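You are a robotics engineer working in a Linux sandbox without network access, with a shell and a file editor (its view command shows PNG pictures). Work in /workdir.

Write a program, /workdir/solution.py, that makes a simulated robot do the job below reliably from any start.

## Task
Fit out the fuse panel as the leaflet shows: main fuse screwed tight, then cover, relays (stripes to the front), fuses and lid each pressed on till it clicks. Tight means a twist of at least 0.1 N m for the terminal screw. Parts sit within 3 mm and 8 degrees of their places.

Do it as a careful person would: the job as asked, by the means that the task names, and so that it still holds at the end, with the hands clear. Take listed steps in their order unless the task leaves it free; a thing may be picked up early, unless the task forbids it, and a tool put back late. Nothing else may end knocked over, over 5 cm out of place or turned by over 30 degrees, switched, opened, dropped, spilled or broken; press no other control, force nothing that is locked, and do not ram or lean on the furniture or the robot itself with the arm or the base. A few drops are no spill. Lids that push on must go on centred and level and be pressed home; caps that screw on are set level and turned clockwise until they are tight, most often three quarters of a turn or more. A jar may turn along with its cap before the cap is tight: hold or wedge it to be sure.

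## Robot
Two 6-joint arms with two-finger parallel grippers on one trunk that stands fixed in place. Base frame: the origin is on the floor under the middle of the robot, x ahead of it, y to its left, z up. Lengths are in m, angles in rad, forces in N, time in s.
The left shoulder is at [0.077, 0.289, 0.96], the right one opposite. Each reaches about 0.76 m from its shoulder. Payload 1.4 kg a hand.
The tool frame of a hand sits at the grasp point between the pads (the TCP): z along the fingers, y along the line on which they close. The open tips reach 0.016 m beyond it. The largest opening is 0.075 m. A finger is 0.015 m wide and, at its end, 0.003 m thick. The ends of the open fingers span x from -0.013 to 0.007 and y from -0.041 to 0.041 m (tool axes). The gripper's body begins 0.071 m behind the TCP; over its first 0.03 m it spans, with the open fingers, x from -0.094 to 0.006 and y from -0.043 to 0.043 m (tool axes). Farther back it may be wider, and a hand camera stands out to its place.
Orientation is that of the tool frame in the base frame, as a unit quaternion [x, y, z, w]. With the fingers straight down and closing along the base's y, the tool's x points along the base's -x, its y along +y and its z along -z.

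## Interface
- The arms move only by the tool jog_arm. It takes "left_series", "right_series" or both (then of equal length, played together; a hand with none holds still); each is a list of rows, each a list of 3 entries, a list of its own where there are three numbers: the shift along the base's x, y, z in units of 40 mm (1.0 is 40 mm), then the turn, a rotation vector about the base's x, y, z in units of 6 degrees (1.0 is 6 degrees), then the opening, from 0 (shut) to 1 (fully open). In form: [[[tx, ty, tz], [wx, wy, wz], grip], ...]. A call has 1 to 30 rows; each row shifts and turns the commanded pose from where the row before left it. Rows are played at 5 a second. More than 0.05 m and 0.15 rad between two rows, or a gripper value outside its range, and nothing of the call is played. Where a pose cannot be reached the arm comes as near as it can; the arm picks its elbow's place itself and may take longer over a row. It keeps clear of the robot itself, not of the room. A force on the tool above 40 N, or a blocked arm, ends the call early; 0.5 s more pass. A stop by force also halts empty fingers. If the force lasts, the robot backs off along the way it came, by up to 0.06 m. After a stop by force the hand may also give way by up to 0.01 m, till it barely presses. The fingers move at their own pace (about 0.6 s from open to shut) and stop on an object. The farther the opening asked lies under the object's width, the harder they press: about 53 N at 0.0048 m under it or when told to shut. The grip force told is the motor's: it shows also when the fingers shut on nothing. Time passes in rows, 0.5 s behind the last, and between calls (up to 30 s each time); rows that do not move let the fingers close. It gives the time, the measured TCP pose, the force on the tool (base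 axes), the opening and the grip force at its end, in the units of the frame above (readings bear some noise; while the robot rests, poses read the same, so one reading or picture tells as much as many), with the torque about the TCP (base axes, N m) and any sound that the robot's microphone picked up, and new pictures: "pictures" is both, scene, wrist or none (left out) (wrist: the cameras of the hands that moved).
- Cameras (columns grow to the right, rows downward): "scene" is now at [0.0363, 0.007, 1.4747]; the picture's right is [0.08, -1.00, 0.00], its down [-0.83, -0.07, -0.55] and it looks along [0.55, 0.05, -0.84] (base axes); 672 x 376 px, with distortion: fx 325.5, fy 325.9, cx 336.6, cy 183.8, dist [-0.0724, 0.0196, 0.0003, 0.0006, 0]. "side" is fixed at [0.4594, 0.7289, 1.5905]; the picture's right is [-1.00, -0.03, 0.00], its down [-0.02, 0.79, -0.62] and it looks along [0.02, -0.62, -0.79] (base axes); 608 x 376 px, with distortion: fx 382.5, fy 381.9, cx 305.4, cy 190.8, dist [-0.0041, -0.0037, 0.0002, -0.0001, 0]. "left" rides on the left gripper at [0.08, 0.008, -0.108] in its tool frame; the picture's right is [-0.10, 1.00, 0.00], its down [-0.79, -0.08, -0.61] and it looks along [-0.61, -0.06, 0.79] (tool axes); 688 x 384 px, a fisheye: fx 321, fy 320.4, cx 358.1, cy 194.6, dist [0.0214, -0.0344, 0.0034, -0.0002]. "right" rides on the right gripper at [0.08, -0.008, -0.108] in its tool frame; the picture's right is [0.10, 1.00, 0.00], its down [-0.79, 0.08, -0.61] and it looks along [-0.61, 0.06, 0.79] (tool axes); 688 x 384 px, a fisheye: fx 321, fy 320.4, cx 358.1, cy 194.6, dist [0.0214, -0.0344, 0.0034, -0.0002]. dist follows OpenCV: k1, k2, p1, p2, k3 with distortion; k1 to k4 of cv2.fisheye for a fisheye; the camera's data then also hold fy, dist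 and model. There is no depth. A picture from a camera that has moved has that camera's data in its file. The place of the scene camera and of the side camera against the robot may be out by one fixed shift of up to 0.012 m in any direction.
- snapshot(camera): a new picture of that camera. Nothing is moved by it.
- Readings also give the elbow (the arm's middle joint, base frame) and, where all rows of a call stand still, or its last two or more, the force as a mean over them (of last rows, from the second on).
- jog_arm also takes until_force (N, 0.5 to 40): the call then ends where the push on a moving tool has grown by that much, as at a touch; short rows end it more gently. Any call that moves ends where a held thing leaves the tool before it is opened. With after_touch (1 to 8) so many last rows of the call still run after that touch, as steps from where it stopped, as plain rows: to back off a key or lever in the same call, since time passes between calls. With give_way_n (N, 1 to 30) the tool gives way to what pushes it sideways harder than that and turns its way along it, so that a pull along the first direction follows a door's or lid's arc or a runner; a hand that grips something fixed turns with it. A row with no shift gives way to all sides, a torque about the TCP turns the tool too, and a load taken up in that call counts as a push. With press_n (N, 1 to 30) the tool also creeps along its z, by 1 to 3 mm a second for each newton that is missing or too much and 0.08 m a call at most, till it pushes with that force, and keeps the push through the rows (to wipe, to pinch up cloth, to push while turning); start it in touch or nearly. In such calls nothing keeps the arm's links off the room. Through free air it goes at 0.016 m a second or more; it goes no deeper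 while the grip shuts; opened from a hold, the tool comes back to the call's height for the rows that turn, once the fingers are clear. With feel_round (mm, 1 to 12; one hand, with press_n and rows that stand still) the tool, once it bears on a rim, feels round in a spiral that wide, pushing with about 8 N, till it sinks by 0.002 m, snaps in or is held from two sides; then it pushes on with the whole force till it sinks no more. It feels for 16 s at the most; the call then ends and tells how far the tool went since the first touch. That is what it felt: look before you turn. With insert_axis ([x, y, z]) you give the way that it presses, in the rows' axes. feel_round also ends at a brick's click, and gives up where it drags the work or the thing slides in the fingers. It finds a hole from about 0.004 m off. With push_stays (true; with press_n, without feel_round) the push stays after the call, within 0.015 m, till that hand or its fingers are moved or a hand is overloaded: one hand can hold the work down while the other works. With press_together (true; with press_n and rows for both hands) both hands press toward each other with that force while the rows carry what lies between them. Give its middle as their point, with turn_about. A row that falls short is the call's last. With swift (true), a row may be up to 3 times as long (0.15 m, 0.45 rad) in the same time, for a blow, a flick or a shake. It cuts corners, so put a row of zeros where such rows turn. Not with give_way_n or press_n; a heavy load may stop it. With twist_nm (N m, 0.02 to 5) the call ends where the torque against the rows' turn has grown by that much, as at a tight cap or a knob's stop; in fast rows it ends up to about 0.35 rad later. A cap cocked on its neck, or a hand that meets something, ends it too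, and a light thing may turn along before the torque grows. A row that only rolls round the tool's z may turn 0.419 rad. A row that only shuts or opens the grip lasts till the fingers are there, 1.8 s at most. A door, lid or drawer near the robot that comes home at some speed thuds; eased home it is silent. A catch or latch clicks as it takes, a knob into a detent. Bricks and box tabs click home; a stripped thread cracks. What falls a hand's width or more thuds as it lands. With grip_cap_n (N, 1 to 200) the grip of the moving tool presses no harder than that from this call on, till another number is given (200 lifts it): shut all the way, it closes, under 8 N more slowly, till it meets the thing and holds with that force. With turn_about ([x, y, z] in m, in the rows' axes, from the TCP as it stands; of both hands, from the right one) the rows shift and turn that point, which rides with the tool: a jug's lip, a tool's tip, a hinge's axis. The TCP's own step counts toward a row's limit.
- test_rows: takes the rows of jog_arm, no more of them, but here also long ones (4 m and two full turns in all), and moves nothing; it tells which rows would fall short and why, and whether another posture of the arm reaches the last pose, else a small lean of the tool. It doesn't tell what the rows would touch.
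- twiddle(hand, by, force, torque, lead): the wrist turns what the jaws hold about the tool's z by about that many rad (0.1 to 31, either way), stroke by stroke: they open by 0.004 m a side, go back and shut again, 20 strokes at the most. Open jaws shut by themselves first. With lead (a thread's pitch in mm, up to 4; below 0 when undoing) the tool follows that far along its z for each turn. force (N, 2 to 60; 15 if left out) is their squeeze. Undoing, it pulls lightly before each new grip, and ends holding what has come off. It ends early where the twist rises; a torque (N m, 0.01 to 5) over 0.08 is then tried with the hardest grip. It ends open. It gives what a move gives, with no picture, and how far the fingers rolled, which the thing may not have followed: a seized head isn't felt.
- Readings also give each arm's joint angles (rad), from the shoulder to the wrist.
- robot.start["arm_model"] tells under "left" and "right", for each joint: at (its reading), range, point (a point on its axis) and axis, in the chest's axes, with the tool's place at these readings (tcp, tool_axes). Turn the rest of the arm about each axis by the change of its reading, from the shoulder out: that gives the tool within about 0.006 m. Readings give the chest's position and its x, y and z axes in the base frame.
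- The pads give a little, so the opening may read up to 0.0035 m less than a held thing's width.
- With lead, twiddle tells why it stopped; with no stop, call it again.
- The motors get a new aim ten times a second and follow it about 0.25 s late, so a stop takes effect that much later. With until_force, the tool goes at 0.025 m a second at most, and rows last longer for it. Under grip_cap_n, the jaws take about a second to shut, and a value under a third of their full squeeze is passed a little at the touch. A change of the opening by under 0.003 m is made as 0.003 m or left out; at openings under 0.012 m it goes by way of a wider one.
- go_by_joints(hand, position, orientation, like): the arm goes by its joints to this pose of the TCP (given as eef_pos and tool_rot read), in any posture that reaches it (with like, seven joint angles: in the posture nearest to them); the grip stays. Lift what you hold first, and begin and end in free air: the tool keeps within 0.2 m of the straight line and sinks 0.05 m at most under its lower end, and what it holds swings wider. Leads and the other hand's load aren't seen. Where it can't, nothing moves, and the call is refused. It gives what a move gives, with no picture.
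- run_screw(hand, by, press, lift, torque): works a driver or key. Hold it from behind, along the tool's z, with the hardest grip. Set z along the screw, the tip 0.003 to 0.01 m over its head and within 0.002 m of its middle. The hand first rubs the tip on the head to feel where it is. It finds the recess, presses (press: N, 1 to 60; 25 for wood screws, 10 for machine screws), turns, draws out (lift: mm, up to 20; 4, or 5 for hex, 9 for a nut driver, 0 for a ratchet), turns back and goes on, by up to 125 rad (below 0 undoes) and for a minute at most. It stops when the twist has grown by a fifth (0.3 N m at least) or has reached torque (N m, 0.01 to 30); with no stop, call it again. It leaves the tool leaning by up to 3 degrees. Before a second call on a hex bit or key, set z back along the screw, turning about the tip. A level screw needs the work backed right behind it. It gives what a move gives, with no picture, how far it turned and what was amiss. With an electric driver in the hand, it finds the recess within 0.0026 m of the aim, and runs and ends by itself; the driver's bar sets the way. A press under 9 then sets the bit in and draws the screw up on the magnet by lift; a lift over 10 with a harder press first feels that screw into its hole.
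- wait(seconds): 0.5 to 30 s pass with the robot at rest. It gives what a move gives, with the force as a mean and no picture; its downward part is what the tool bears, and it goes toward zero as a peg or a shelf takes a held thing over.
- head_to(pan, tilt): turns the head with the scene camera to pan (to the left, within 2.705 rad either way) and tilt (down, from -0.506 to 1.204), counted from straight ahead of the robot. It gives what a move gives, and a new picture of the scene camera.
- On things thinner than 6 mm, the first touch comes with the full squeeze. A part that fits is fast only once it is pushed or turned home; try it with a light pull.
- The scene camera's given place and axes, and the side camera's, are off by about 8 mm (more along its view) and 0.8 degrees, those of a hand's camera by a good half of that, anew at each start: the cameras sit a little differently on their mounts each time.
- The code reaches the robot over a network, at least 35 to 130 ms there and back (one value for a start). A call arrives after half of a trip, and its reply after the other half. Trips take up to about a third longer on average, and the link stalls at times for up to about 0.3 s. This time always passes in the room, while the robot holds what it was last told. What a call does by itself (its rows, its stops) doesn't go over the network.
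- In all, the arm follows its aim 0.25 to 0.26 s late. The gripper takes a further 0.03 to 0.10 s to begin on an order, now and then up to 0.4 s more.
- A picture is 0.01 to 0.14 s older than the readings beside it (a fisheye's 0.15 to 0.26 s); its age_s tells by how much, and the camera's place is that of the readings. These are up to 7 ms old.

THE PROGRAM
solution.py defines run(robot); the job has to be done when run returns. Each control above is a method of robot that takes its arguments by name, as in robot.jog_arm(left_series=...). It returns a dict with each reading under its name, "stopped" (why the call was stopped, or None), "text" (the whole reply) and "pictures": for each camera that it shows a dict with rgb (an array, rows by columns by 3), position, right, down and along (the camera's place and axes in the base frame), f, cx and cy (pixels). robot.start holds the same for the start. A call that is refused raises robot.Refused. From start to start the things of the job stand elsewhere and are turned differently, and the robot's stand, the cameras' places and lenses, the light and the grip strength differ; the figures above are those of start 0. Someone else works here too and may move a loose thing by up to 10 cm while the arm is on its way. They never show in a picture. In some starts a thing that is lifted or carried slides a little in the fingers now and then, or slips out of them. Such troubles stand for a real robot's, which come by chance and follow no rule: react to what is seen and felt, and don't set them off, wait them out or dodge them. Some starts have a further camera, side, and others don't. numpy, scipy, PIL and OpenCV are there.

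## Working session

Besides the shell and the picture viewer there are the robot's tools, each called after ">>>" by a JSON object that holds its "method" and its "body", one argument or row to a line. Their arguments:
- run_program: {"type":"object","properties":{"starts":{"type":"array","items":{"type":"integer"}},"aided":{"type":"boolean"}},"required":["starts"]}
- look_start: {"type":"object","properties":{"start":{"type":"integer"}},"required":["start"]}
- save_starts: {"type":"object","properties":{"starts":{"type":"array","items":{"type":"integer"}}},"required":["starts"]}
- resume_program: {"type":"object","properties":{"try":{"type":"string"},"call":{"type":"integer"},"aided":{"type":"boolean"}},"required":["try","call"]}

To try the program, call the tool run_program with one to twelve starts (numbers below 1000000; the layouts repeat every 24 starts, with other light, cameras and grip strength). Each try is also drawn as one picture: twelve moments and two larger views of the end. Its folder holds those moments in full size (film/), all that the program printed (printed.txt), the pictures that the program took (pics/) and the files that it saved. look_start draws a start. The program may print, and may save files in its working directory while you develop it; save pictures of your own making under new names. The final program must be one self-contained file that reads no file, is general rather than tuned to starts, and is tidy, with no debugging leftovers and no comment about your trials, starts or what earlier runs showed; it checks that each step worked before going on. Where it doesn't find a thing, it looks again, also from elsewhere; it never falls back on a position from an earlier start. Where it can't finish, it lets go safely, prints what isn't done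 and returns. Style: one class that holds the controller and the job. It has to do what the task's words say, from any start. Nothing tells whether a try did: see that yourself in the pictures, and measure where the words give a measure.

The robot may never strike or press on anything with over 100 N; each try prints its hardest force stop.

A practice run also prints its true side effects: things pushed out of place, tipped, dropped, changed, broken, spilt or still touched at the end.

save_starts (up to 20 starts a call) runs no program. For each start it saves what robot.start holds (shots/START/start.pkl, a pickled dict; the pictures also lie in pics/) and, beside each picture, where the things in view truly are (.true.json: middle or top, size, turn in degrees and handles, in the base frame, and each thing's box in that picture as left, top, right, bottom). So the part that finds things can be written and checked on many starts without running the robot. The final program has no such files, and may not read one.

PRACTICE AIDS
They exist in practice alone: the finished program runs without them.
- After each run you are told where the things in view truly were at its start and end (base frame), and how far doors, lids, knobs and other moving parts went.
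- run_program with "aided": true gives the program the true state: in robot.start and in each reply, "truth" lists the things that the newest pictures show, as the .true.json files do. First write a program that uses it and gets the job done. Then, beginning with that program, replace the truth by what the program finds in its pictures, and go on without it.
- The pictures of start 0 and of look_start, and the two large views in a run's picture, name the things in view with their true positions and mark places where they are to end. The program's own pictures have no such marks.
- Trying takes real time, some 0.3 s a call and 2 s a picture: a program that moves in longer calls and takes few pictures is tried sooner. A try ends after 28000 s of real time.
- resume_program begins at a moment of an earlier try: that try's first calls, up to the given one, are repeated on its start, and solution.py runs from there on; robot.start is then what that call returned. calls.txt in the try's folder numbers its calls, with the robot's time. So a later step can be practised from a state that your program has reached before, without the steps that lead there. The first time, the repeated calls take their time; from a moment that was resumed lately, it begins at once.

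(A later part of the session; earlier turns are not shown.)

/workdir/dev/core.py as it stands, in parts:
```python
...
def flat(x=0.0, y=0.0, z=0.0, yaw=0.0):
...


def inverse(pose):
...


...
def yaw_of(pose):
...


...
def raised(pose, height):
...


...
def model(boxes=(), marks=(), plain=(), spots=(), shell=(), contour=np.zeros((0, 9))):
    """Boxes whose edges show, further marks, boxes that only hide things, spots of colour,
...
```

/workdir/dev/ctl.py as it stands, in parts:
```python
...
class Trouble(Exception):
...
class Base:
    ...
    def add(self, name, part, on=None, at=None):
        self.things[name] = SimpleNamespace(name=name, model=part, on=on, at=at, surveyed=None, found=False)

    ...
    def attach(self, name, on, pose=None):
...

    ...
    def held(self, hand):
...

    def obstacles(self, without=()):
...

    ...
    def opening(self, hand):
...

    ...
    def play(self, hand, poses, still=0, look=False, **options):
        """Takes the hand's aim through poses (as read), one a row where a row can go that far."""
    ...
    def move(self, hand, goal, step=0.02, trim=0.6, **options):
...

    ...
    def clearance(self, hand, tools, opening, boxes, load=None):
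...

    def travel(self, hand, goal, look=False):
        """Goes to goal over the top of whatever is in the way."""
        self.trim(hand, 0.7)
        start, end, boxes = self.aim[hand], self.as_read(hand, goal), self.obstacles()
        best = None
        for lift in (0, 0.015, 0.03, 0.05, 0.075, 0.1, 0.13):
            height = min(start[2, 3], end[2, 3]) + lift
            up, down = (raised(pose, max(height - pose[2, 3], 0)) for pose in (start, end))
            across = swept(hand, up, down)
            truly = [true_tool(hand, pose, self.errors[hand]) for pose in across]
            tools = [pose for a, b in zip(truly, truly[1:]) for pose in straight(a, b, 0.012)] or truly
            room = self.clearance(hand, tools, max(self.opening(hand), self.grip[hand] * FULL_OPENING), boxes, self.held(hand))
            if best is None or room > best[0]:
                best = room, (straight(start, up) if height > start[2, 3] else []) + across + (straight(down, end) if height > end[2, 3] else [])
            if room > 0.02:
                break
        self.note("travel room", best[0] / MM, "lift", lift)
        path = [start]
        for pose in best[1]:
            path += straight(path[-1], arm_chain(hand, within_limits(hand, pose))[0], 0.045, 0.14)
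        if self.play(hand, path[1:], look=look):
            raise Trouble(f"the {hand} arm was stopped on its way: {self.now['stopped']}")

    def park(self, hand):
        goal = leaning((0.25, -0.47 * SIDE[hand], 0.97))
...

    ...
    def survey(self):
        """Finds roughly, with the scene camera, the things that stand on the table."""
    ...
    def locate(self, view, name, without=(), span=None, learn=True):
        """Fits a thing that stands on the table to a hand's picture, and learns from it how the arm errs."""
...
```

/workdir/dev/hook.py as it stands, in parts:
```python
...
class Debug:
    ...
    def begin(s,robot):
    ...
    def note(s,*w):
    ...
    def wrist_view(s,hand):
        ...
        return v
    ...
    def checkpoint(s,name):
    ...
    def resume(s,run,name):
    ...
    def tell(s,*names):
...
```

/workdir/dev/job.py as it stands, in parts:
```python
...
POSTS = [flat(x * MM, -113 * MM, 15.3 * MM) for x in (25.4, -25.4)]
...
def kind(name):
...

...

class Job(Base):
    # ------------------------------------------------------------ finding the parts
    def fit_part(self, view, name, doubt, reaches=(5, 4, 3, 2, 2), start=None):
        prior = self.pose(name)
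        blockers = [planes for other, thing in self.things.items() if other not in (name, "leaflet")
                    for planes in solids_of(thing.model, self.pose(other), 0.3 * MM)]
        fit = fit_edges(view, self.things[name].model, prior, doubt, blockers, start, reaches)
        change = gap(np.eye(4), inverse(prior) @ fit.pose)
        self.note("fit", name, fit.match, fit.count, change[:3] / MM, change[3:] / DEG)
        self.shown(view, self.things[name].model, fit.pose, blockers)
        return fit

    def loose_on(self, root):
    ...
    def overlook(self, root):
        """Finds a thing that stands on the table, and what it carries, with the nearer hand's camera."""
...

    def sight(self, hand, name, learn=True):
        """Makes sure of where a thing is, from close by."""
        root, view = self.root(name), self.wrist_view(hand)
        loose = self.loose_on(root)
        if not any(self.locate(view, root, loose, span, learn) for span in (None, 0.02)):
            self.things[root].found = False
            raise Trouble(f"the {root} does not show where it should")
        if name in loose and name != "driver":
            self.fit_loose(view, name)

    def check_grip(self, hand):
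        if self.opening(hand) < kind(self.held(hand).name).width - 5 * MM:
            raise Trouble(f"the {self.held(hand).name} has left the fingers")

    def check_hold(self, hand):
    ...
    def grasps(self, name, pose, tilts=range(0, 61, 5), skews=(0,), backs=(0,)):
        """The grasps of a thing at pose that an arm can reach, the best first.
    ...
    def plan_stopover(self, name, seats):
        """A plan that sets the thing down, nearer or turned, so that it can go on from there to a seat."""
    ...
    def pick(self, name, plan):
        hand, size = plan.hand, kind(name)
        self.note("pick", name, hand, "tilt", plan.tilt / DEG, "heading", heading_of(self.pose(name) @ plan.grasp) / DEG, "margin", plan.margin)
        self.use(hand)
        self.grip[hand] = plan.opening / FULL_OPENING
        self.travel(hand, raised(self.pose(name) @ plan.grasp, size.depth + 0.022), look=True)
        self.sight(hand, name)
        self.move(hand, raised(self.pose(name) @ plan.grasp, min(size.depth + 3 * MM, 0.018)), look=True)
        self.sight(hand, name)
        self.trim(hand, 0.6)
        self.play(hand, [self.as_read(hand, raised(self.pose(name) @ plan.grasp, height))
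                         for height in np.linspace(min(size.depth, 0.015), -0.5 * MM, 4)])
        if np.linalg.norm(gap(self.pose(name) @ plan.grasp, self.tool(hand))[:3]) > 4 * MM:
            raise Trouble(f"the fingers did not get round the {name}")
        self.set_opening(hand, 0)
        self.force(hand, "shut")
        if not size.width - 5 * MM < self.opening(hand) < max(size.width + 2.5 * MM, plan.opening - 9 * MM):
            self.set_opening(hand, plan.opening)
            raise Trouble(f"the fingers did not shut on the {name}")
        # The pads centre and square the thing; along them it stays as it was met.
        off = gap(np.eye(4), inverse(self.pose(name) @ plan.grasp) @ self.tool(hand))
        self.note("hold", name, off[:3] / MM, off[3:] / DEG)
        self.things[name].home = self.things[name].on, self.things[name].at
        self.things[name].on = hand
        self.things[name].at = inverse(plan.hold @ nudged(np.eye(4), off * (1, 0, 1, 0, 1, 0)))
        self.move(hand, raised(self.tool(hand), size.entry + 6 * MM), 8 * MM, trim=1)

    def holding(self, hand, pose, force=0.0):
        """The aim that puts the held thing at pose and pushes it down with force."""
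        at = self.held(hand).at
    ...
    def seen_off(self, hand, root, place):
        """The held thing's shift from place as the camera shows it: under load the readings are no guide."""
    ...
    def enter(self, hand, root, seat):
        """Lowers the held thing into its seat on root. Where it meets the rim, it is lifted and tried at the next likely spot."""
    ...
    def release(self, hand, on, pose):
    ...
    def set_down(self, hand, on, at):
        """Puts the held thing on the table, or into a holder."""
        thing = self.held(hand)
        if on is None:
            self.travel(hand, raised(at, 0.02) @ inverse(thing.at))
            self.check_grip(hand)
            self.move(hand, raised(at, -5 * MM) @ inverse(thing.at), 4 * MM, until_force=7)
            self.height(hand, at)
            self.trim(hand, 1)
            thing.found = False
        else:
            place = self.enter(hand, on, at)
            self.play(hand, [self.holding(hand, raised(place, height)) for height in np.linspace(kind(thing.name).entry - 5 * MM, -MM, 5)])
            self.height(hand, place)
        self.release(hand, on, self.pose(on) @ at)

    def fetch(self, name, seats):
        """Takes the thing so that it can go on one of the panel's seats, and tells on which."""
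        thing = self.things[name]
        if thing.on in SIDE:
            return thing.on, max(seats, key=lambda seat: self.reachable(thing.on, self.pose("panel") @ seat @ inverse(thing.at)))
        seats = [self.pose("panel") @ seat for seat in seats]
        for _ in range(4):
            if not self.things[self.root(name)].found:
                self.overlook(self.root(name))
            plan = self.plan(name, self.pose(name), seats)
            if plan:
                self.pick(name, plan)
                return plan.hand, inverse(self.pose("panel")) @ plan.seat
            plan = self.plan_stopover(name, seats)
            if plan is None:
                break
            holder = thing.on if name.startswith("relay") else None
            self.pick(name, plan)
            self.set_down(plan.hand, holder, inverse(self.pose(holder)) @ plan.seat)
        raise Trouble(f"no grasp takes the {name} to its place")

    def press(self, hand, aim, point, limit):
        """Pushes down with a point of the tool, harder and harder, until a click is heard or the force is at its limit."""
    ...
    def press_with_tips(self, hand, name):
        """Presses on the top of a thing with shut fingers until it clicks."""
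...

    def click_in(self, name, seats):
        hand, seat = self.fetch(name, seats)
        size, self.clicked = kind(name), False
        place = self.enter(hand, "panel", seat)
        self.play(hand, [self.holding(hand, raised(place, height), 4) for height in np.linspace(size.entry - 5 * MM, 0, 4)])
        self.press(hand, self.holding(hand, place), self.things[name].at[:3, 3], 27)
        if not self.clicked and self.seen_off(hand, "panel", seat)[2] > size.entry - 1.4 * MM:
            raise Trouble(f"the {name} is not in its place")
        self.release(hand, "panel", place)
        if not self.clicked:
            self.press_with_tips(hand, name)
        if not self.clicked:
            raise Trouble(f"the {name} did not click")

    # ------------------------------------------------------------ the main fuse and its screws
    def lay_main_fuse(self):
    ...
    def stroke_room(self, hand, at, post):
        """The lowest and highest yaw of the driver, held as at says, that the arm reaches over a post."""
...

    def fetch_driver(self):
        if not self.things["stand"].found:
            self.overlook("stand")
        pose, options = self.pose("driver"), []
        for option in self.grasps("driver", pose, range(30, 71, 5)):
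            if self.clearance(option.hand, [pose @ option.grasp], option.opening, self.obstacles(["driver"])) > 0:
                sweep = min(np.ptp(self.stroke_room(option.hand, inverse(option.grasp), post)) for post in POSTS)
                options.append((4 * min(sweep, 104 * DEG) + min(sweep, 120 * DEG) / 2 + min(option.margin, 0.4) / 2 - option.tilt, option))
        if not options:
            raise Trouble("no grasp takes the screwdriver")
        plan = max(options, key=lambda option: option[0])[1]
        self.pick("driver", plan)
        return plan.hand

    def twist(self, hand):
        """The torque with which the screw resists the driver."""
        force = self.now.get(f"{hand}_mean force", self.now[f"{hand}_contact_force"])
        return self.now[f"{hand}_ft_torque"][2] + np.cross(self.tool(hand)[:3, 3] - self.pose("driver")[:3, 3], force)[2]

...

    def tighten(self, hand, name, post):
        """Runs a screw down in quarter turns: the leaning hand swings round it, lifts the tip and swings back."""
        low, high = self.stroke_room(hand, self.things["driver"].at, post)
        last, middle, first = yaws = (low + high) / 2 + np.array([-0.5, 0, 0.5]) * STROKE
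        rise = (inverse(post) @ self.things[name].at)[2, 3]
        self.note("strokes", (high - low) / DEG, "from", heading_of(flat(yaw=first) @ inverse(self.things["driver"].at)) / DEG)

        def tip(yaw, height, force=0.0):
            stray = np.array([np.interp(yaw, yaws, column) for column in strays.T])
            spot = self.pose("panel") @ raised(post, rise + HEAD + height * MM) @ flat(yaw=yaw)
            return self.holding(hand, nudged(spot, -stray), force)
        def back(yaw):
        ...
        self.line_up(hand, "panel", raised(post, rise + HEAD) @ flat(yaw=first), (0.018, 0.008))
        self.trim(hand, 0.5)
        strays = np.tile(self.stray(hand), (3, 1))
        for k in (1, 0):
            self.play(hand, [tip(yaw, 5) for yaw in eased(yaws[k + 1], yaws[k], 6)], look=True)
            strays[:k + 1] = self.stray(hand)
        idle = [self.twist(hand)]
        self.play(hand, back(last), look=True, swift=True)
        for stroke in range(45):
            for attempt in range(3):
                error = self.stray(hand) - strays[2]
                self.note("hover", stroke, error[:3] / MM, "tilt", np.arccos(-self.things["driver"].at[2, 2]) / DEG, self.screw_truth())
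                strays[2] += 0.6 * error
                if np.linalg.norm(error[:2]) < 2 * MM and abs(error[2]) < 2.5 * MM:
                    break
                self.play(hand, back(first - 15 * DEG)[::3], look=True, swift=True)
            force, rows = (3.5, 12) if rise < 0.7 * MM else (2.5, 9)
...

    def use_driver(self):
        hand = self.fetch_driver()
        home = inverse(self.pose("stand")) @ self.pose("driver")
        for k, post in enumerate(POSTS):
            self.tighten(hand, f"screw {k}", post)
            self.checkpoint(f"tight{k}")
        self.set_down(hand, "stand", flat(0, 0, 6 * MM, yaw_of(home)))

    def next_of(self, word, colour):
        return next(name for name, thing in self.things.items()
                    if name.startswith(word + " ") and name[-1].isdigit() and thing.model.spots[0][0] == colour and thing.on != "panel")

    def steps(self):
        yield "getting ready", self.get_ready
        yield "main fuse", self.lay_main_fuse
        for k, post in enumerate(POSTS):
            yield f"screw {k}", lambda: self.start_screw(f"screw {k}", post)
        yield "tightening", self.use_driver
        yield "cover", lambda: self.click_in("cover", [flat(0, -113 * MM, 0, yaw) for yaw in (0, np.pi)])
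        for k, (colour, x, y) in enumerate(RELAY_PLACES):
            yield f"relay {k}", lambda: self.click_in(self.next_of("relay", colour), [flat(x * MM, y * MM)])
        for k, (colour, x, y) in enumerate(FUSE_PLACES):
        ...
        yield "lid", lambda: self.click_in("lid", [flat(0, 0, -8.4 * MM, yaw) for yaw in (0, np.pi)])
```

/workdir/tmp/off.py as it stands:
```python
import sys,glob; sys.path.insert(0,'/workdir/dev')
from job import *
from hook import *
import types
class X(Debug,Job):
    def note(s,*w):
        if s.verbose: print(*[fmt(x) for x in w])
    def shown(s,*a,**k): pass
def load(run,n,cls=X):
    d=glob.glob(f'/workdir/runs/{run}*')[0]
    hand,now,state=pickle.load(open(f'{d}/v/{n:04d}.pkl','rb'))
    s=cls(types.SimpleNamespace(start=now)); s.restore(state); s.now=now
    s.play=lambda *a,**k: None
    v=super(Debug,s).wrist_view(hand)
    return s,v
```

```bash
cd /workdir; cp dev/main_dev.py solution.py; python - <<'E'
import json
d=json.load(open('shots/14/pics/000_scene.true.json')) if False else None
import glob
f=sorted(glob.glob('shots/14/**/*scene*.true.json',recursive=True))[0]
d=json.load(open(f))
print(type(d), f)
T=d if isinstance(d,list) else d.get('things',d)
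for t in T: print({k:v for k,v in t.items() if k not in('box',)})
E
cat tmp/dry.py | head -60
```

```text
<class 'dict'> shots/14/pics/000_scene.true.json
{'name': 'main fuse', 'centre': [0.62, -0.152, 0.763], 'size': [0.019, 0.068, 0.015], 'yaw': -102.0, 'tilt': 0, 'foot_top_z': [0.756, 0.771]}
{'name': 'green fuse', 'centre': [0.475, 0.329, 0.771], 'size': [0.009, 0.029, 0.034], 'yaw': -68.0, 'tilt': 0, 'foot_top_z': [0.753, 0.788]}
{'name': 'yellow fuse', 'centre': [0.417, 0.344, 0.771], 'size': [0.009, 0.029, 0.034], 'yaw': -68.0, 'tilt': 0, 'foot_top_z': [0.753, 0.788]}
{'name': 'red fuse', 'centre': [0.458, 0.244, 0.771], 'size': [0.009, 0.029, 0.034], 'yaw': -68.0, 'tilt': 0, 'foot_top_z': [0.753, 0.788]}
{'name': 'orange fuse', 'centre': [0.489, 0.295, 0.771], 'size': [0.009, 0.029, 0.034], 'yaw': -68.0, 'tilt': 0, 'foot_top_z': [0.753, 0.788]}
{'name': 'blue fuse', 'centre': [0.431, 0.31, 0.771], 'size': [0.009, 0.029, 0.034], 'yaw': -68.0, 'tilt': 0, 'foot_top_z': [0.753, 0.788]}
{'name': 'orange fuse', 'centre': [0.462, 0.362, 0.771], 'size': [0.009, 0.029, 0.034], 'yaw': -68.0, 'tilt': 0, 'foot_top_z': [0.753, 0.788]}
{'name': 'yellow fuse', 'centre': [0.503, 0.262, 0.771], 'size': [0.009, 0.029, 0.034], 'yaw': -68.0, 'tilt': 0, 'foot_top_z': [0.753, 0.788]}
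{'name': 'green fuse', 'centre': [0.445, 0.277, 0.771], 'size': [0.009, 0.029, 0.034], 'yaw': -68.0, 'tilt': 0, 'foot_top_z': [0.753, 0.788]}
{'name': 'blue relay', 'centre': [0.449, -0.191, 0.773], 'size': [0.028, 0.028, 0.037], 'yaw': 175.0, 'tilt': 0, 'foot_top_z': [0.755, 0.792]}
{'name': 'white relay', 'centre': [0.402, -0.127, 0.773], 'size': [0.028, 0.028, 0.037], 'yaw': -95.0, 'tilt': 0, 'foot_top_z': [0.755, 0.792]}
{'name': 'white relay', 'centre': [0.454, -0.131, 0.773], 'size': [0.028, 0.028, 0.037], 'yaw': -95.0, 'tilt': 0, 'foot_top_z': [0.755, 0.792]}
{'name': 'brown relay', 'centre': [0.397, -0.186, 0.773], 'size': [0.028, 0.028, 0.037], 'yaw': -5.0, 'tilt': 0, 'foot_top_z': [0.755, 0.792]}
{'name': 'terminal screw', 'centre': [0.586, -0.204, 0.76], 'size': [0.011, 0.011, 0.016], 'yaw': -102.0, 'tilt': 0, 'foot_top_z': [0.752, 0.768]}
{'name': 'terminal screw', 'centre': [0.629, -0.213, 0.76], 'size': [0.011, 0.011, 0.016], 'yaw': -102.0, 'tilt': 0, 'foot_top_z': [0.752, 0.768]}
{'name': 'terminal cover', 'centre': [0.744, -0.316, 0.755], 'size': [0.029, 0.081, 0.03], 'yaw': -5.0, 'tilt': 0, 'foot_top_z': [0.74, 0.769]}
from off import *
import sys,time
L=pickle.load(open('layouts.pkl','rb'))
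def mean_pose(T,word,z,dyaw=90,off=(0,0)):
    t=[t for t in T if word(t['name'])]
    return t
def setup(n):
    st=pickle.load(open(f'../shots/{n}/start.pkl','rb')); s=X(SimpleNamespace(start=st)); s.verbose=False
    s.errors={h:np.zeros(18) for h in SIDE}; s.learnt=set(SIDE)
    T=L[n]['truth']; at=L[n]['at']
    def one(name): return next((t for t in T if t['name']==name),None)
    fs=np.mean([t['centre'][:2] for t in T if t['name'].endswith(' fuse') and t['name']!='main fuse'],0)-at['fuse rack'][:2,3]
    rs=np.mean([t['centre'][:2] for t in T if t['name'].endswith('relay')],0)-at['relay rack'][:2,3]
    ms=np.array(one('main fuse')['centre'][:2])-at['tray'][:2,3]
    for k,a in at.items():
        o={'fuse rack':fs,'relay rack':rs,'lid':fs,'screwdriver':rs}.get(k,(fs+rs+ms)/3)
        s.things['stand' if k=='screwdriver' else k].at=flat(*o)@a
    miss=[]
    for name,key in (('cover','terminal cover'),('lid','fuse panel lid'),('stand','stubby screwdriver'),('tray','main fuse')):
        t=one(key)
        if t: s.things[name].at=flat(*t['centre'][:2],TABLE,wrap((t['yaw']+90+(16.7 if name=='stand' else 0))*DEG,np.pi))
    if n==18: s.things['panel'].at=flat(0.51,0.02,PLATE); s.things['leaflet'].at=flat(0.73,0,TABLE); s.things['stand'].at=flat(0.45,-0.38,TABLE)
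    if n==21: s.things['panel'].at=flat(0.465,-0.02,PLATE); s.things['leaflet'].at=flat(0.70,0,TABLE)
    if n in (15,21,23): s.things['lid'].at=flat(s.things['panel'].at[0,3]+0.09,s.things['panel'].at[1,3]+0.34,TABLE)
    if n in (14,15): s.things['leaflet'].at=flat(0.235)@s.things['panel'].at@flat(z=-0.03)
    for t in s.things.values(): t.found=True
    return s,miss
def topview(s,hands=(),k=0.55):
    im=np.full((int(700*k),int(1200*k),3),235,np.uint8)
    def px(P): P=np.atleast_2d(P); return np.round(np.c_[(0.6-P[:,1])*1000*k,(0.95-P[:,0])*1000*k]).astype(np.int32)
    for h in SIDE:
        for r in (0.5,0.6,0.7): cv2.circle(im,tuple(px(arm_base(h))[0].tolist()),int(r*1000*k),(200,200,200),1)
    for pose,c in s.obstacles():
        cv2.polylines(im,[cv2.convexHull(px(carry(pose,np.array(np.meshgrid(*c.T)).reshape(3,-1).T)))],True,(0,0,0),1)
    for T,o,col in hands:
        for p in px(carry(T,hand_points(o)[0])): cv2.circle(im,tuple(p.tolist()),1,col,-1)
    return im
if __name__=='__main__':
  for n in map(int,sys.argv[1:]) if len(sys.argv)>1 else range(24):
    s,miss=setup(n); out=[]; t0=time.time()
    def fetch(name,seats):
        seats=[s.pose('panel')@x for x in seats]; p=s.plan(name,s.pose(name),seats); tag=''
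        if not p:
            q=s.plan_stopover(name,seats)
            if q: s.attach(name,None,q.seat); p=s.plan(name,s.pose(name),seats); tag=f'*[{q.tilt/DEG:.0f},{q.skew/DEG:.0f},m{q.margin:.2f},{q.seat[0,3]:.2f},{q.seat[1,3]:.2f}]'
        out.append(f'{name[0]}{tag}{p.hand[0].upper()}{p.tilt/DEG:.0f}' if p else f'!!{name}({len(list(s.grasps(name,s.pose(name))))})')
        s.attach(name,'panel',p.seat if p else seats[0])
    s.click_in=fetch
    fetch("main fuse", [flat(0, -113 * MM, 14.3 * MM, yaw) for yaw in (0, np.pi)])
    for k,post in enumerate(POSTS): fetch(f'screw {k}',[raised(post, THREAD) @ flat(yaw=yaw * DEG) for yaw in range(0, 360, 15)])
    s.things['stand'].found=True
    s.pick=lambda name,p: out.append(f'D{p.hand[0].upper()}{p.tilt/DEG:.0f}:'+'/'.join(f'{np.ptp(s.stroke_room(p.hand,inverse(p.grasp),post))/DEG:.0f}' for post in POSTS))
    try: s.fetch_driver()
    except Trouble as e: out.append('!!driver')
    for k,(label,f) in enumerate(s.steps()):
        if k>=5: f()
    print(n,' '.join(out),miss,f'{time.time()-t0:.0f}s',flush=True)
```

```bash
cd /workdir; python - <<'E'
import re
p='dev/job.py'; s=open(p).read()
def rep(a,b,n=1):
    global s
    assert s.count(a)>=1,(a,s.count(a))
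    s=s.replace(a,b) if n==0 else s.replace(a,b,n)
rep('''    def sight(self, hand, name, learn=True):
        """Makes sure of where a thing is, from close by."""
        root, view = self.root(name), self.wrist_view(hand)
        loose = self.loose_on(root)
        if not any(self.locate(view, root, loose, span, learn) for span in (None, 0.02)):
''','''    def sight(self, hand, name, learn=True, spans=(None, 0.02)):
        """Makes sure of where a thing is, from close by."""
        root, view = self.root(name), self.wrist_view(hand)
        loose = self.loose_on(root)
        if not any(self.locate(view, root, loose, span, learn) for span in spans):
''')
rep('''        if self.opening(hand) < kind(self.held(hand).name).width - 5 * MM:
            raise Trouble(f"the {self.held(hand).name} has left the fingers")
''','''        thing = self.held(hand)
        if self.opening(hand) < kind(thing.name).width - 5 * MM:
            self.attach(thing.name, None)
            thing.lost = True
            raise Trouble(f"the {thing.name} has left the fingers")
''')
rep('''        self.travel(hand, raised(self.pose(name) @ plan.grasp, size.depth + 0.022), look=True)
        self.sight(hand, name)
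''','''        expected = self.pose(name)
        self.travel(hand, raised(expected @ plan.grasp, size.depth + 0.022), look=True)
        self.sight(hand, name, spans=(0.02 if self.root(name) == "panel" else 0.11,))
        change = gap(expected, self.pose(name))
        if np.linalg.norm(change[:3]) > 0.012 or abs(change[5]) > 8 * DEG:
            self.note("MOVED", name, change[:3] / MM, change[5] / DEG)
            return False
''')
rep('''        self.move(hand, raised(self.tool(hand), size.entry + 6 * MM), 8 * MM, trim=1)
''','''        self.move(hand, raised(self.tool(hand), size.entry + 6 * MM), 8 * MM, trim=1)
        self.check_grip(hand)
        return True
''')
rep('''        seats = [self.pose("panel") @ seat for seat in seats]
        for _ in range(4):
''','''        seats = [self.pose("panel") @ seat for seat in seats]
        if thing.lost:
            raise Trouble(f"the {name} is lost")
        for _ in range(6):
''')
rep('''            if plan:
                self.pick(name, plan)
                return plan.hand, inverse(self.pose("panel")) @ plan.seat
            plan = self.plan_stopover(name, seats)
            if plan is None:
                break
            holder = thing.on if name.startswith("relay") else None
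            self.pick(name, plan)
            self.set_down(plan.hand, holder, inverse(self.pose(holder)) @ plan.seat)
''','''            if plan and self.pick(name, plan):
                return plan.hand, inverse(self.pose("panel")) @ plan.seat
            if plan is None:
                plan, holder = self.plan_stopover(name, seats), thing.on if name.startswith("relay") else None
                if plan is None:
                    break
                at = inverse(self.pose(holder)) @ plan.seat
                if self.pick(name, plan):
                    self.set_down(plan.hand, holder, at)
''')
rep('''    def click_in(self, name, seats):
        hand, seat = self.fetch(name, seats)
        size, self.clicked = kind(name), False
        place = self.enter(hand, "panel", seat)
        self.play(hand, [self.holding(hand, raised(place, height), 4) for height in np.linspace(size.entry - 5 * MM, 0, 4)])
        self.press(hand, self.holding(hand, place), self.things[name].at[:3, 3], 27)
        if not self.clicked and self.seen_off(hand, "panel", seat)[2] > size.entry - 1.4 * MM:
            raise Trouble(f"the {name} is not in its place")
        self.release(hand, "panel", place)
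        if not self.clicked:
            self.press_with_tips(hand, name)
        if not self.clicked:
            raise Trouble(f"the {name} did not click")
''','''    def click_in(self, name, seats):
        hand, seat = self.fetch(name, seats)
        size, self.clicked = kind(name), False
        place = self.enter(hand, "panel", seat)
        self.play(hand, [self.holding(hand, raised(place, height), 4) for height in np.linspace(size.entry - 5 * MM, 0, 4)])
        self.press(hand, self.holding(hand, place), self.things[name].at[:3, 3], 27)
        if not self.clicked and self.seen_off(hand, "panel", seat)[2] > size.entry - 1.4 * MM:
            raise Trouble(f"the {name} is not in its place")
        self.release(hand, "panel", place)
        if not self.clicked:
            self.press_with_tips(hand, name)
        if not self.clicked:
            raise Trouble(f"the {name} did not click")
        self.things[name].fast = True
''')
rep('''    def fetch_driver(self):
        if not self.things["stand"].found:
            self.overlook("stand")
        pose, options = self.pose("driver"), []
        for option in self.grasps("driver", pose, range(30, 71, 5)):
            if self.clearance(option.hand, [pose @ option.grasp], option.opening, self.obstacles(["driver"])) > 0:
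                sweep = min(np.ptp(self.stroke_room(option.hand, inverse(option.grasp), post)) for post in POSTS)
                options.append((4 * min(sweep, 104 * DEG) + min(sweep, 120 * DEG) / 2 + min(option.margin, 0.4) / 2 - option.tilt, option))
        if not options:
            raise Trouble("no grasp takes the screwdriver")
        plan = max(options, key=lambda option: option[0])[1]
        self.pick("driver", plan)
        return plan.hand
''','''    def fetch_driver(self):
        driver = self.things["driver"]
        for _ in range(4):
            if driver.on in SIDE:
                return driver.on
            if driver.lost:
                break
            if not self.things["stand"].found:
                self.overlook("stand")
            pose, options = self.pose("driver"), []
            for option in self.grasps("driver", pose, range(30, 71, 5)):
                if self.clearance(option.hand, [pose @ option.grasp], option.opening, self.obstacles(["driver"])) > 0:
                    sweep = min(np.ptp(self.stroke_room(option.hand, inverse(option.grasp), post)) for post in POSTS)
                    options.append((4 * min(sweep, 104 * DEG) + min(sweep, 120 * DEG) / 2 + min(option.margin, 0.4) / 2 - option.tilt, option))
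            if options:
                self.pick("driver", max(options, key=lambda option: option[0])[1])
        raise Trouble("no grasp takes the screwdriver")
''')
rep('''    def tighten(self, hand, name, post):
        """Runs a screw down in quarter turns: the leaning hand swings round it, lifts the tip and swings back."""
''','''    def tighten(self, name, post):
        """Runs a screw down in quarter turns: the leaning hand swings round it, lifts the tip and swings back."""
        hand = self.fetch_driver()
''')
rep('for stroke in range(45):','for stroke in range(self.strokes):')
rep('''    def use_driver(self):
        hand = self.fetch_driver()
        home = inverse(self.pose("stand")) @ self.pose("driver")
        for k, post in enumerate(POSTS):
            self.tighten(hand, f"screw {k}", post)
            self.checkpoint(f"tight{k}")
        self.set_down(hand, "stand", flat(0, 0, 6 * MM, yaw_of(home)))
''','''    def put_driver_back(self):
        driver = self.things["driver"]
        if driver.on != "stand":
            hand = self.fetch_driver()
            self.set_down(hand, "stand", flat(0, 0, 6 * MM, yaw_of(driver.home[1])))
''')
rep('''        return next(name for name, thing in self.things.items()
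                    if name.startswith(word + " ") and name[-1].isdigit() and thing.model.spots[0][0] == colour and thing.on != "panel")
''','''        return next(name for name, thing in self.things.items()
                    if name.startswith(word + " ") and name[-1].isdigit() and thing.model.spots[0][0] == colour and not thing.fast)
''')
rep('''        yield "tightening", self.use_driver
''','''        for k, post in enumerate(POSTS):
            yield f"tightening screw {k}", lambda: self.tighten(f"screw {k}", post)
        yield "screwdriver put back", self.put_driver_back
''')
s+='''
    def recover(self, afresh):
        """Lifts the hands into free air and looks the table over again. Afresh, a held thing is put back first."""
        for hand in SIDE:
            tool, thing = self.tool(hand), self.held(hand)
            if tool[2, 3] < TABLE + 0.12:
                self.move(hand, raised(tool, 0.035), 8 * MM, trim=1)
            if thing:
                self.check_grip(hand)
                if afresh or thing.home[0] and not self.things[thing.home[0]].found:
                    self.survey()
                if afresh:
                    self.set_down(hand, *thing.home)
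        if not any(map(self.held, SIDE)):
            self.survey()

    def attempt(self, label, step):
        for count in range(5):
            try:
                if count:
                    self.recover(count == 2)
                step()
                return True
            except (Trouble, self.robot.Refused) as trouble:
                print(f"{label}: {trouble}")
                self.note("TROUBLE", label, trouble)
        return False
'''
rep('class Job(Base):\n','class Job(Base):\n    strokes = 45\n\n')
open(p,'w').write(s)
p='dev/ctl.py'; s=open(p).read()
rep('surveyed=None, found=False)','surveyed=None, found=False, fast=False, lost=False, home=None)')
rep('''        if self.play(hand, path[1:], look=look):
            raise Trouble''','''        if self.play(hand, path[1:], look=look):
            if self.held(hand):
                self.play(hand, [], 3)
            raise Trouble''')
open(p,'w').write(s)
E
cat > dev/main_dev.py <<'E'
import sys; sys.path.insert(0,'/workdir/dev')
from job import *
from hook import *
RESUME=None; SKIP=()
STOP=None; STROKES=2
class X(Debug,Job):
    strokes=STROKES
    def tighten(s,name,post):
        try: super().tighten(name,post)
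        except Trouble as e:
            if STROKES>20 or 'not get tight' not in str(e): raise
def run(robot):
    s=X(robot); s.begin(robot); first=0; fails=0
    if RESUME: s.resume(*RESUME); first=s.step
    try:
        for k,(label,f) in enumerate(s.steps()):
            if k<first or k in SKIP: continue
            s.step=k; s.note('=====',k,label,s.now['t'],'cpu',time.process_time())
            if k: s.checkpoint(f's{k}')
            if k==STOP: break
            if not s.attempt(label,f):
                s.note('FAILED',label); s.tell(''); fails+=1
                if fails>1 or k==0 or any(map(s.held,SIDE)): break
        for h in SIDE: s.park(h)
    except Exception: s.note(traceback.format_exc())
E
cp dev/main_dev.py solution.py; cat > brief.sh <<'E'
#!/bin/bash
# brief.sh [run-glob] : short form of dbg.txt
d=$(ls -d /workdir/runs/${1:-}* | tail -1); echo $d
grep -E "=====|TROUBLE|FAILED|MOVED|SLID|peck|pick|<<|Error|File|strokes|turned" $d/dbg.txt | cut -c1-${2:-170}
E
chmod +x brief.sh; cd tmp; python dry.py 14 | tail -3
```

```text
Traceback (most recent call last):
  File "/workdir/tmp/dry.py", line 56, in <module>
    if k>=5: f()
             ~^^
  File "/workdir/dev/job.py", line 528, in <lambda>
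    yield f"tightening screw {k}", lambda: self.tighten(f"screw {k}", post)
                                           ~~~~~~~~~~~~^^^^^^^^^^^^^^^^^^^^
  File "/workdir/dev/job.py", line 452, in tighten
    hand = self.fetch_driver()
  File "/workdir/dev/job.py", line 435, in fetch_driver
    raise Trouble("no grasp takes the screwdriver")
ctl.Trouble: no grasp takes the screwdriver
```

```bash
cd /workdir/tmp; python - <<'E'
s=open('dry.py').read()
s=s.replace("if k>=5: f()","if k>=7: f()")
s=s.replace("s.pick=lambda name,p: out.append(","s.pick=lambda name,p: setattr(s.things['driver'],'lost',True) or out.append(")
s=s.replace("    except Trouble as e: out.append('!!driver')","    except Trouble as e:\n        if not s.things['driver'].lost: out.append('!!driver')")
s=s.replace("s.attach(name,'panel',p.seat if p else seats[0])","s.attach(name,'panel',p.seat if p else seats[0]); s.things[name].fast=True")
open('dry.py','w').write(s)
E
python dry.py 14 | tail -3
```

```text
14 mR30 sR30 sR25 DR40:104/128 c*[57,-50,m0.13,0.58,-0.44]R30 rL55 rR40 rL30 rR30 fL25 fL25 fL25 fL30 fL15 fL15 fL15 fL20 lL30 [] 29s
```

>>> {"method": "run_program", "body": {
  "starts": [38],
  "aided": true
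}}

```text
start 38: the program ran to its end; ended at 788 s after 347 calls; force stops 0; side effects: none; picture: runs/038_start38/film.png
truly, at the start (base frame, m): main fuse middle [0.62, -0.152, 0.763], turned -102.0 degrees; green fuse middle [0.475, 0.329, 0.771], turned -68.0 degrees; yellow fuse middle [0.417, 0.344, 0.771], turned -68.0 degrees; red fuse middle [0.458, 0.244, 0.771], turned -68.0 degrees; orange fuse middle [0.489, 0.295, 0.771], turned -68.0 degrees; blue fuse middle [0.431, 0.31, 0.771], turned -68.0 degrees; orange fuse middle [0.462, 0.362, 0.771], turned -68.0 degrees; yellow fuse middle [0.503, 0.262, 0.771], turned -68.0 degrees; green fuse middle [0.445, 0.277, 0.771], turned -68.0 degrees; blue relay middle [0.449, -0.191, 0.773], turned 175.0 degrees; white relay middle [0.402, -0.127, 0.773], turned -95.0 degrees; white relay middle [0.454, -0.131, 0.773], turned -95.0 degrees; brown relay middle [0.397, -0.186, 0.773], turned -5.0 degrees; terminal cover middle [0.744, -0.316, 0.755], turned -5.0 degrees; fuse panel lid middle [0.635, 0.351, 0.772], turned -81.0 degrees; stubby screwdriver middle [0.477, -0.315, 0.794], turned -87.0 degrees
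truly, at the end (base frame, m): main fuse middle [0.565, -0.053, 0.787], turned -90.0 degrees; green fuse middle [0.589, 0.172, 0.775], turned -90.0 degrees; yellow fuse middle [0.541, 0.11, 0.775], turned -90.0 degrees; red fuse middle [0.589, 0.11, 0.775], turned -90.0 degrees; orange fuse middle [0.541, 0.141, 0.775], turned -90.0 degrees; blue fuse middle [0.541, 0.172, 0.775], turned -90.0 degrees; orange fuse middle [0.589, 0.079, 0.775], turned -90.0 degrees; yellow fuse middle [0.589, 0.141, 0.775], turned -90.0 degrees; green fuse middle [0.541, 0.079, 0.775], turned -90.0 degrees; blue relay middle [0.589, 0.036, 0.778], turned -90.0 degrees; white relay middle [0.541, 0.036, 0.778], turned -90.0 degrees; white relay middle [0.589, -0.01, 0.778], turned -90.0 degrees; brown relay middle [0.541, -0.01, 0.778], turned -90.0 degrees; terminal cover middle [0.565, -0.053, 0.785], turned -90.0 degrees; fuse panel lid middle [0.565, 0.06, 0.794], turned -90.0 degrees; stubby screwdriver middle [0.473, -0.312, 0.794], turned -158.0 degrees
screw 0: the tray does not show where it should
tightening screw 0: the panel does not show where it should
tightening screw 0: the panel does not show where it should
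tightening screw 1: the panel does not show where it should
cover: the cover does not show where it should
relay 0: the relay rack does not show where it should
relay 0: the relay rack does not show where it should
```

```bash
cd /workdir; ./brief.sh
```

```text
/workdir/runs/038_start38
[0] ===== 0 getting ready 0.00 cpu 0.64
[5] ===== 1 main fuse 9.00 cpu 3.73
[11] pick main fuse right tilt 30.00 heading -12.65 margin 0.63
[19] peck [0.00 0.00] [0.00 0.00] [ 0.53  0.15 -0.54] ('truth-est', array([-5.70,  5.27,  1.92]), 'tilt', 0, 'est', np.float64(0.1))
[21] ===== 2 screw 0 46.10 cpu 10.15
[21] pick screw 0 right tilt 30.00 heading -11.50 margin 0.67
[23] TROUBLE screw 0 the tray does not show where it should
[27] pick screw 0 right tilt 30.00 heading -11.90 margin 0.68
[35] peck [0.00 0.00] [0.00 0.00] [ 0.45 -0.03 -1.00] ('truth-est', array([-6.23,  5.30,  2.16]), 'tilt', 0, 'est', np.float64(0.6))
[39] ===== 3 screw 1 84.30 cpu 16.63
[39] pick screw 1 right tilt 20.00 heading -11.72 margin 0.63
[47] peck [0.00 0.00] [0.00 0.00] [-0.56  0.66  5.78] ('truth-est', array([-6.39,  6.80,  0.98]), 'tilt', 5, 'est', np.float64(0.6))
[48] peck [0.00 0.00] [ 0.39 -0.46] [ 0.66  0.14 -0.07] ('truth-est', array([-5.53,  5.50,  0.68]), 'tilt', 0, 'est', np.float64(0.1))
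[52] ===== 4 tightening screw 0 106.50 cpu 19.36
[53] pick driver right tilt 40.00 heading 16.17 margin 0.76
[58] strokes 112.00 from 73.19
[59] SLID [ 1.16  4.77 -3.17] [ 1.79 -0.16  0.05]
[62] TROUBLE tightening screw 0 the panel does not show where it should
[62] strokes 112.00 from 77.19
[63] TROUBLE tightening screw 0 the panel does not show where it should
[68] peck [0.00 0.00] [0.00 0.00] [ 2.08  0.98 27.01] 
[74] pick driver right tilt 40.00 heading 24.46 margin 0.78
[79] strokes 116.00 from 75.19
[80] SLID [ 0.41  3.36 -1.75] [ 2.74 -0.23  0.07]
[85] turned 98.00 twist -0.0384 3.01
[89] turned 98.00 twist 0.0254 8.58
[90] ===== 5 tightening screw 1 230.20 cpu 56.38
[90] strokes 128.00 from 75.39
[91] TROUBLE tightening screw 1 the panel does not show where it should
[91] strokes 128.00 from 75.39
[97] turned 98.00 twist 0.0469 -0.0622
[99] turned 98.00 twist 0.0497 -2.52
[100] ===== 6 screwdriver put back 258.80 cpu 60.80
[103] peck [0.00 0.00] [0.00 0.00] [ 2.06 -0.15 26.35] 
[106] ===== 7 cover 270.50 cpu 62.00
[108] pick cover right tilt 57.00 heading 35.88 margin 0.30
[109] TROUBLE cover the cover does not show where it should
[113] pick cover right tilt 57.00 heading 59.49 margin 0.47
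[123] pick cover right tilt 25.00 heading -43.39 margin 0.49
[131] peck [0.00 0.00] [0.00 0.00] [-1.69  0.63  9.11] ('truth-est', array([-7.86,  4.46,  2.03]), 'tilt', 1, 'est', np.float64(0.5))
[135]    << jog_arm 345.00  heard: snap
[138] ===== 8 relay 0 348.30 cpu 80.48
[139] pick relay 01 left tilt 55.00 heading -94.97 margin 0.47
[146] TROUBLE relay 0 the relay rack does not show where it should
[150] pick relay 01 left tilt 55.00 heading -94.88 margin 0.55
[153] TROUBLE relay 0 the relay rack does not show where it should
[157] pick relay 01 left tilt 55.00 heading -94.94 margin 0.55
[166] peck [0.00 0.00] [0.00 0.00] [-0.57 -0.34  8.65] ('truth-est', array([-5.28,  6.41,  1.72]), 'tilt', 2, 'est', np.float64(0.5))
[170]    << jog_arm 451.30  heard: snap
[173] ===== 9 relay 1 454.70 cpu 98.39
[173] pick relay 00 right tilt 35.00 heading -4.84 margin 0.88
[182] peck [0.00 0.00] [0.00 0.00] [ 2.08  1.72 11.37] ('truth-est', array([-2.92,  7.03,  2.65]), 'tilt', 1, 'est', np.float64(0.1))
[183] peck [0.00 0.00] [-1.00 -1.00] [-0.33  0.42 11.25] ('truth-est', array([-3.95,  6.85,  1.88]), 'tilt', 1, 'est', np.float64(0.5))
[184] peck [ 0.25 -0.25] [-0.77 -1.29] [-1.92  0.07  6.44] ('truth-est', array([-3.92,  7.55,  2.26]), 'tilt', 1, 'est', np.float64(0.8))
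[186]    << jog_arm 486.70  heard: snap
[189] ===== 10 relay 2 490.10 cpu 102.77
[189] pick relay 10 left tilt 30.00 heading -4.98 margin 0.55
[198] peck [0.00 0.00] [0.00 0.00] [-0.69  0.24  8.25] ('truth-est', array([-4.86,  5.65,  0.47]), 'tilt', 1, 'est', np.float64(0.8))
[201]    << jog_arm 521.50  heard: snap
[204] ===== 11 relay 3 524.80 cpu 107.53
[204] pick relay 11 right tilt 25.00 heading 84.80 margin 0.85
[213] peck [0.00 0.00] [0.00 0.00] [ 1.11  0.08 11.72] ('truth-est', array([-4.26,  6.16,  1.77]), 'tilt', 1, 'est', np.float64(0.2))
[214] peck [0.00 0.00] [-0.78 -0.05] [-0.49  0.02  6.64] ('truth-est', array([-4.94,  5.62,  0.07]), 'tilt', 0, 'est', np.float64(0.2))
[217]    << jog_arm 556.30  heard: snap
[220] ===== 12 fuse 0 559.60 cpu 111.80
[222] pick fuse 01 left tilt 25.00 heading 22.22 margin 1.05
[230] peck [0.00 0.00] [0.00 0.00] [0.45 0.73 8.83] ('truth-est', array([-5.44,  7.04,  1.28]), 'tilt', 3, 'est', np.float64(0.2))
[232]    << jog_arm 587.60  heard: snap
[235] ===== 13 fuse 1 590.80 cpu 116.77
[235] pick fuse 03 left tilt 25.00 heading 22.45 margin 0.96
[243] peck [0.00 0.00] [0.00 0.00] [-0.65 -0.35  6.52] ('truth-est', array([-4.82,  7.16, -0.14]), 'tilt', 0, 'est', np.float64(0.1))
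[245]    << jog_arm 608.60  heard: snap
[248] ===== 14 fuse 2 611.80 cpu 119.48
[248] pick fuse 13 left tilt 30.00 heading 22.18 margin 0.94
[256] peck [0.00 0.00] [0.00 0.00] [-0.33 -0.24  8.22] ('truth-est', array([-5.00,  6.92,  1.25]), 'tilt', 1, 'est', np.float64(0.3))
[259]    << jog_arm 631.90  heard: snap
[262] ===== 15 fuse 3 635.50 cpu 122.49
[262] pick fuse 00 left tilt 30.00 heading 22.43 margin 0.90
[270] peck [0.00 0.00] [0.00 0.00] [ 1.46 -0.08 13.01] ('truth-est', array([-2.99,  7.18,  1.47]), 'tilt', 2, 'est', np.float64(0.2))
[271] peck [0.00 0.00] [-1.00  0.06] [ 0.20  0.51 12.72] ('truth-est', array([-3.89,  7.38,  1.36]), 'tilt', 2, 'est', np.float64(0.2))
[272] peck [-0.25 -0.25] [-1.14 -0.30] [-1.16 -0.72  8.77] ('truth-est', array([-3.82,  7.36,  0.78]), 'tilt', 1, 'est', np.float64(0.1))
[275]    << jog_arm 661.90  heard: snap
[278] ===== 16 fuse 4 665.10 cpu 125.56
[278] pick fuse 11 left tilt 15.00 heading 21.81 margin 0.87
[286] peck [0.00 0.00] [0.00 0.00] [-0.55 -0.23  7.63] ('truth-est', array([-5.48,  5.81, -0.27]), 'tilt', 0, 'est', np.float64(0.2))
[288]    << jog_arm 684.00  heard: snap
[291] ===== 17 fuse 5 687.20 cpu 127.97
[291] pick fuse 02 left tilt 15.00 heading 22.11 margin 0.75
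[299] peck [0.00 0.00] [0.00 0.00] [-0.34  0.44  6.89] ('truth-est', array([-5.08,  5.48,  0.28]), 'tilt', 1, 'est', np.float64(0.3))
[301]    << jog_arm 704.40  heard: snap
[304] ===== 18 fuse 6 707.70 cpu 130.19
[304] pick fuse 10 left tilt 15.00 heading 22.16 margin 0.89
[312] peck [0.00 0.00] [0.00 0.00] [-0.36  0.26  7.48] ('truth-est', array([-5.09,  6.23,  0.33]), 'tilt', 1, 'est', np.float64(0.3))
[314]    << jog_arm 726.90  heard: snap
[317] ===== 19 fuse 7 730.30 cpu 132.97
[317] pick fuse 12 left tilt 20.00 heading 22.10 margin 0.95
[325] peck [0.00 0.00] [0.00 0.00] [-0.64  0.14  7.31] ('truth-est', array([-5.03,  6.55,  0.52]), 'tilt', 1, 'est', np.float64(0.2))
[327]    << jog_arm 749.40  heard: snap
[330] ===== 20 lid 752.50 cpu 135.82
[331] pick lid left tilt 30.00 heading 8.23 margin 0.52
[339] peck [0.00 0.00] [0.00 0.00] [0.57 0.04 0.74] ('truth-est', array([-6.76,  6.50,  0.49]), 'tilt', 0, 'est', np.float64(0.1))
[343]    << jog_arm 779.00  heard: snap
```

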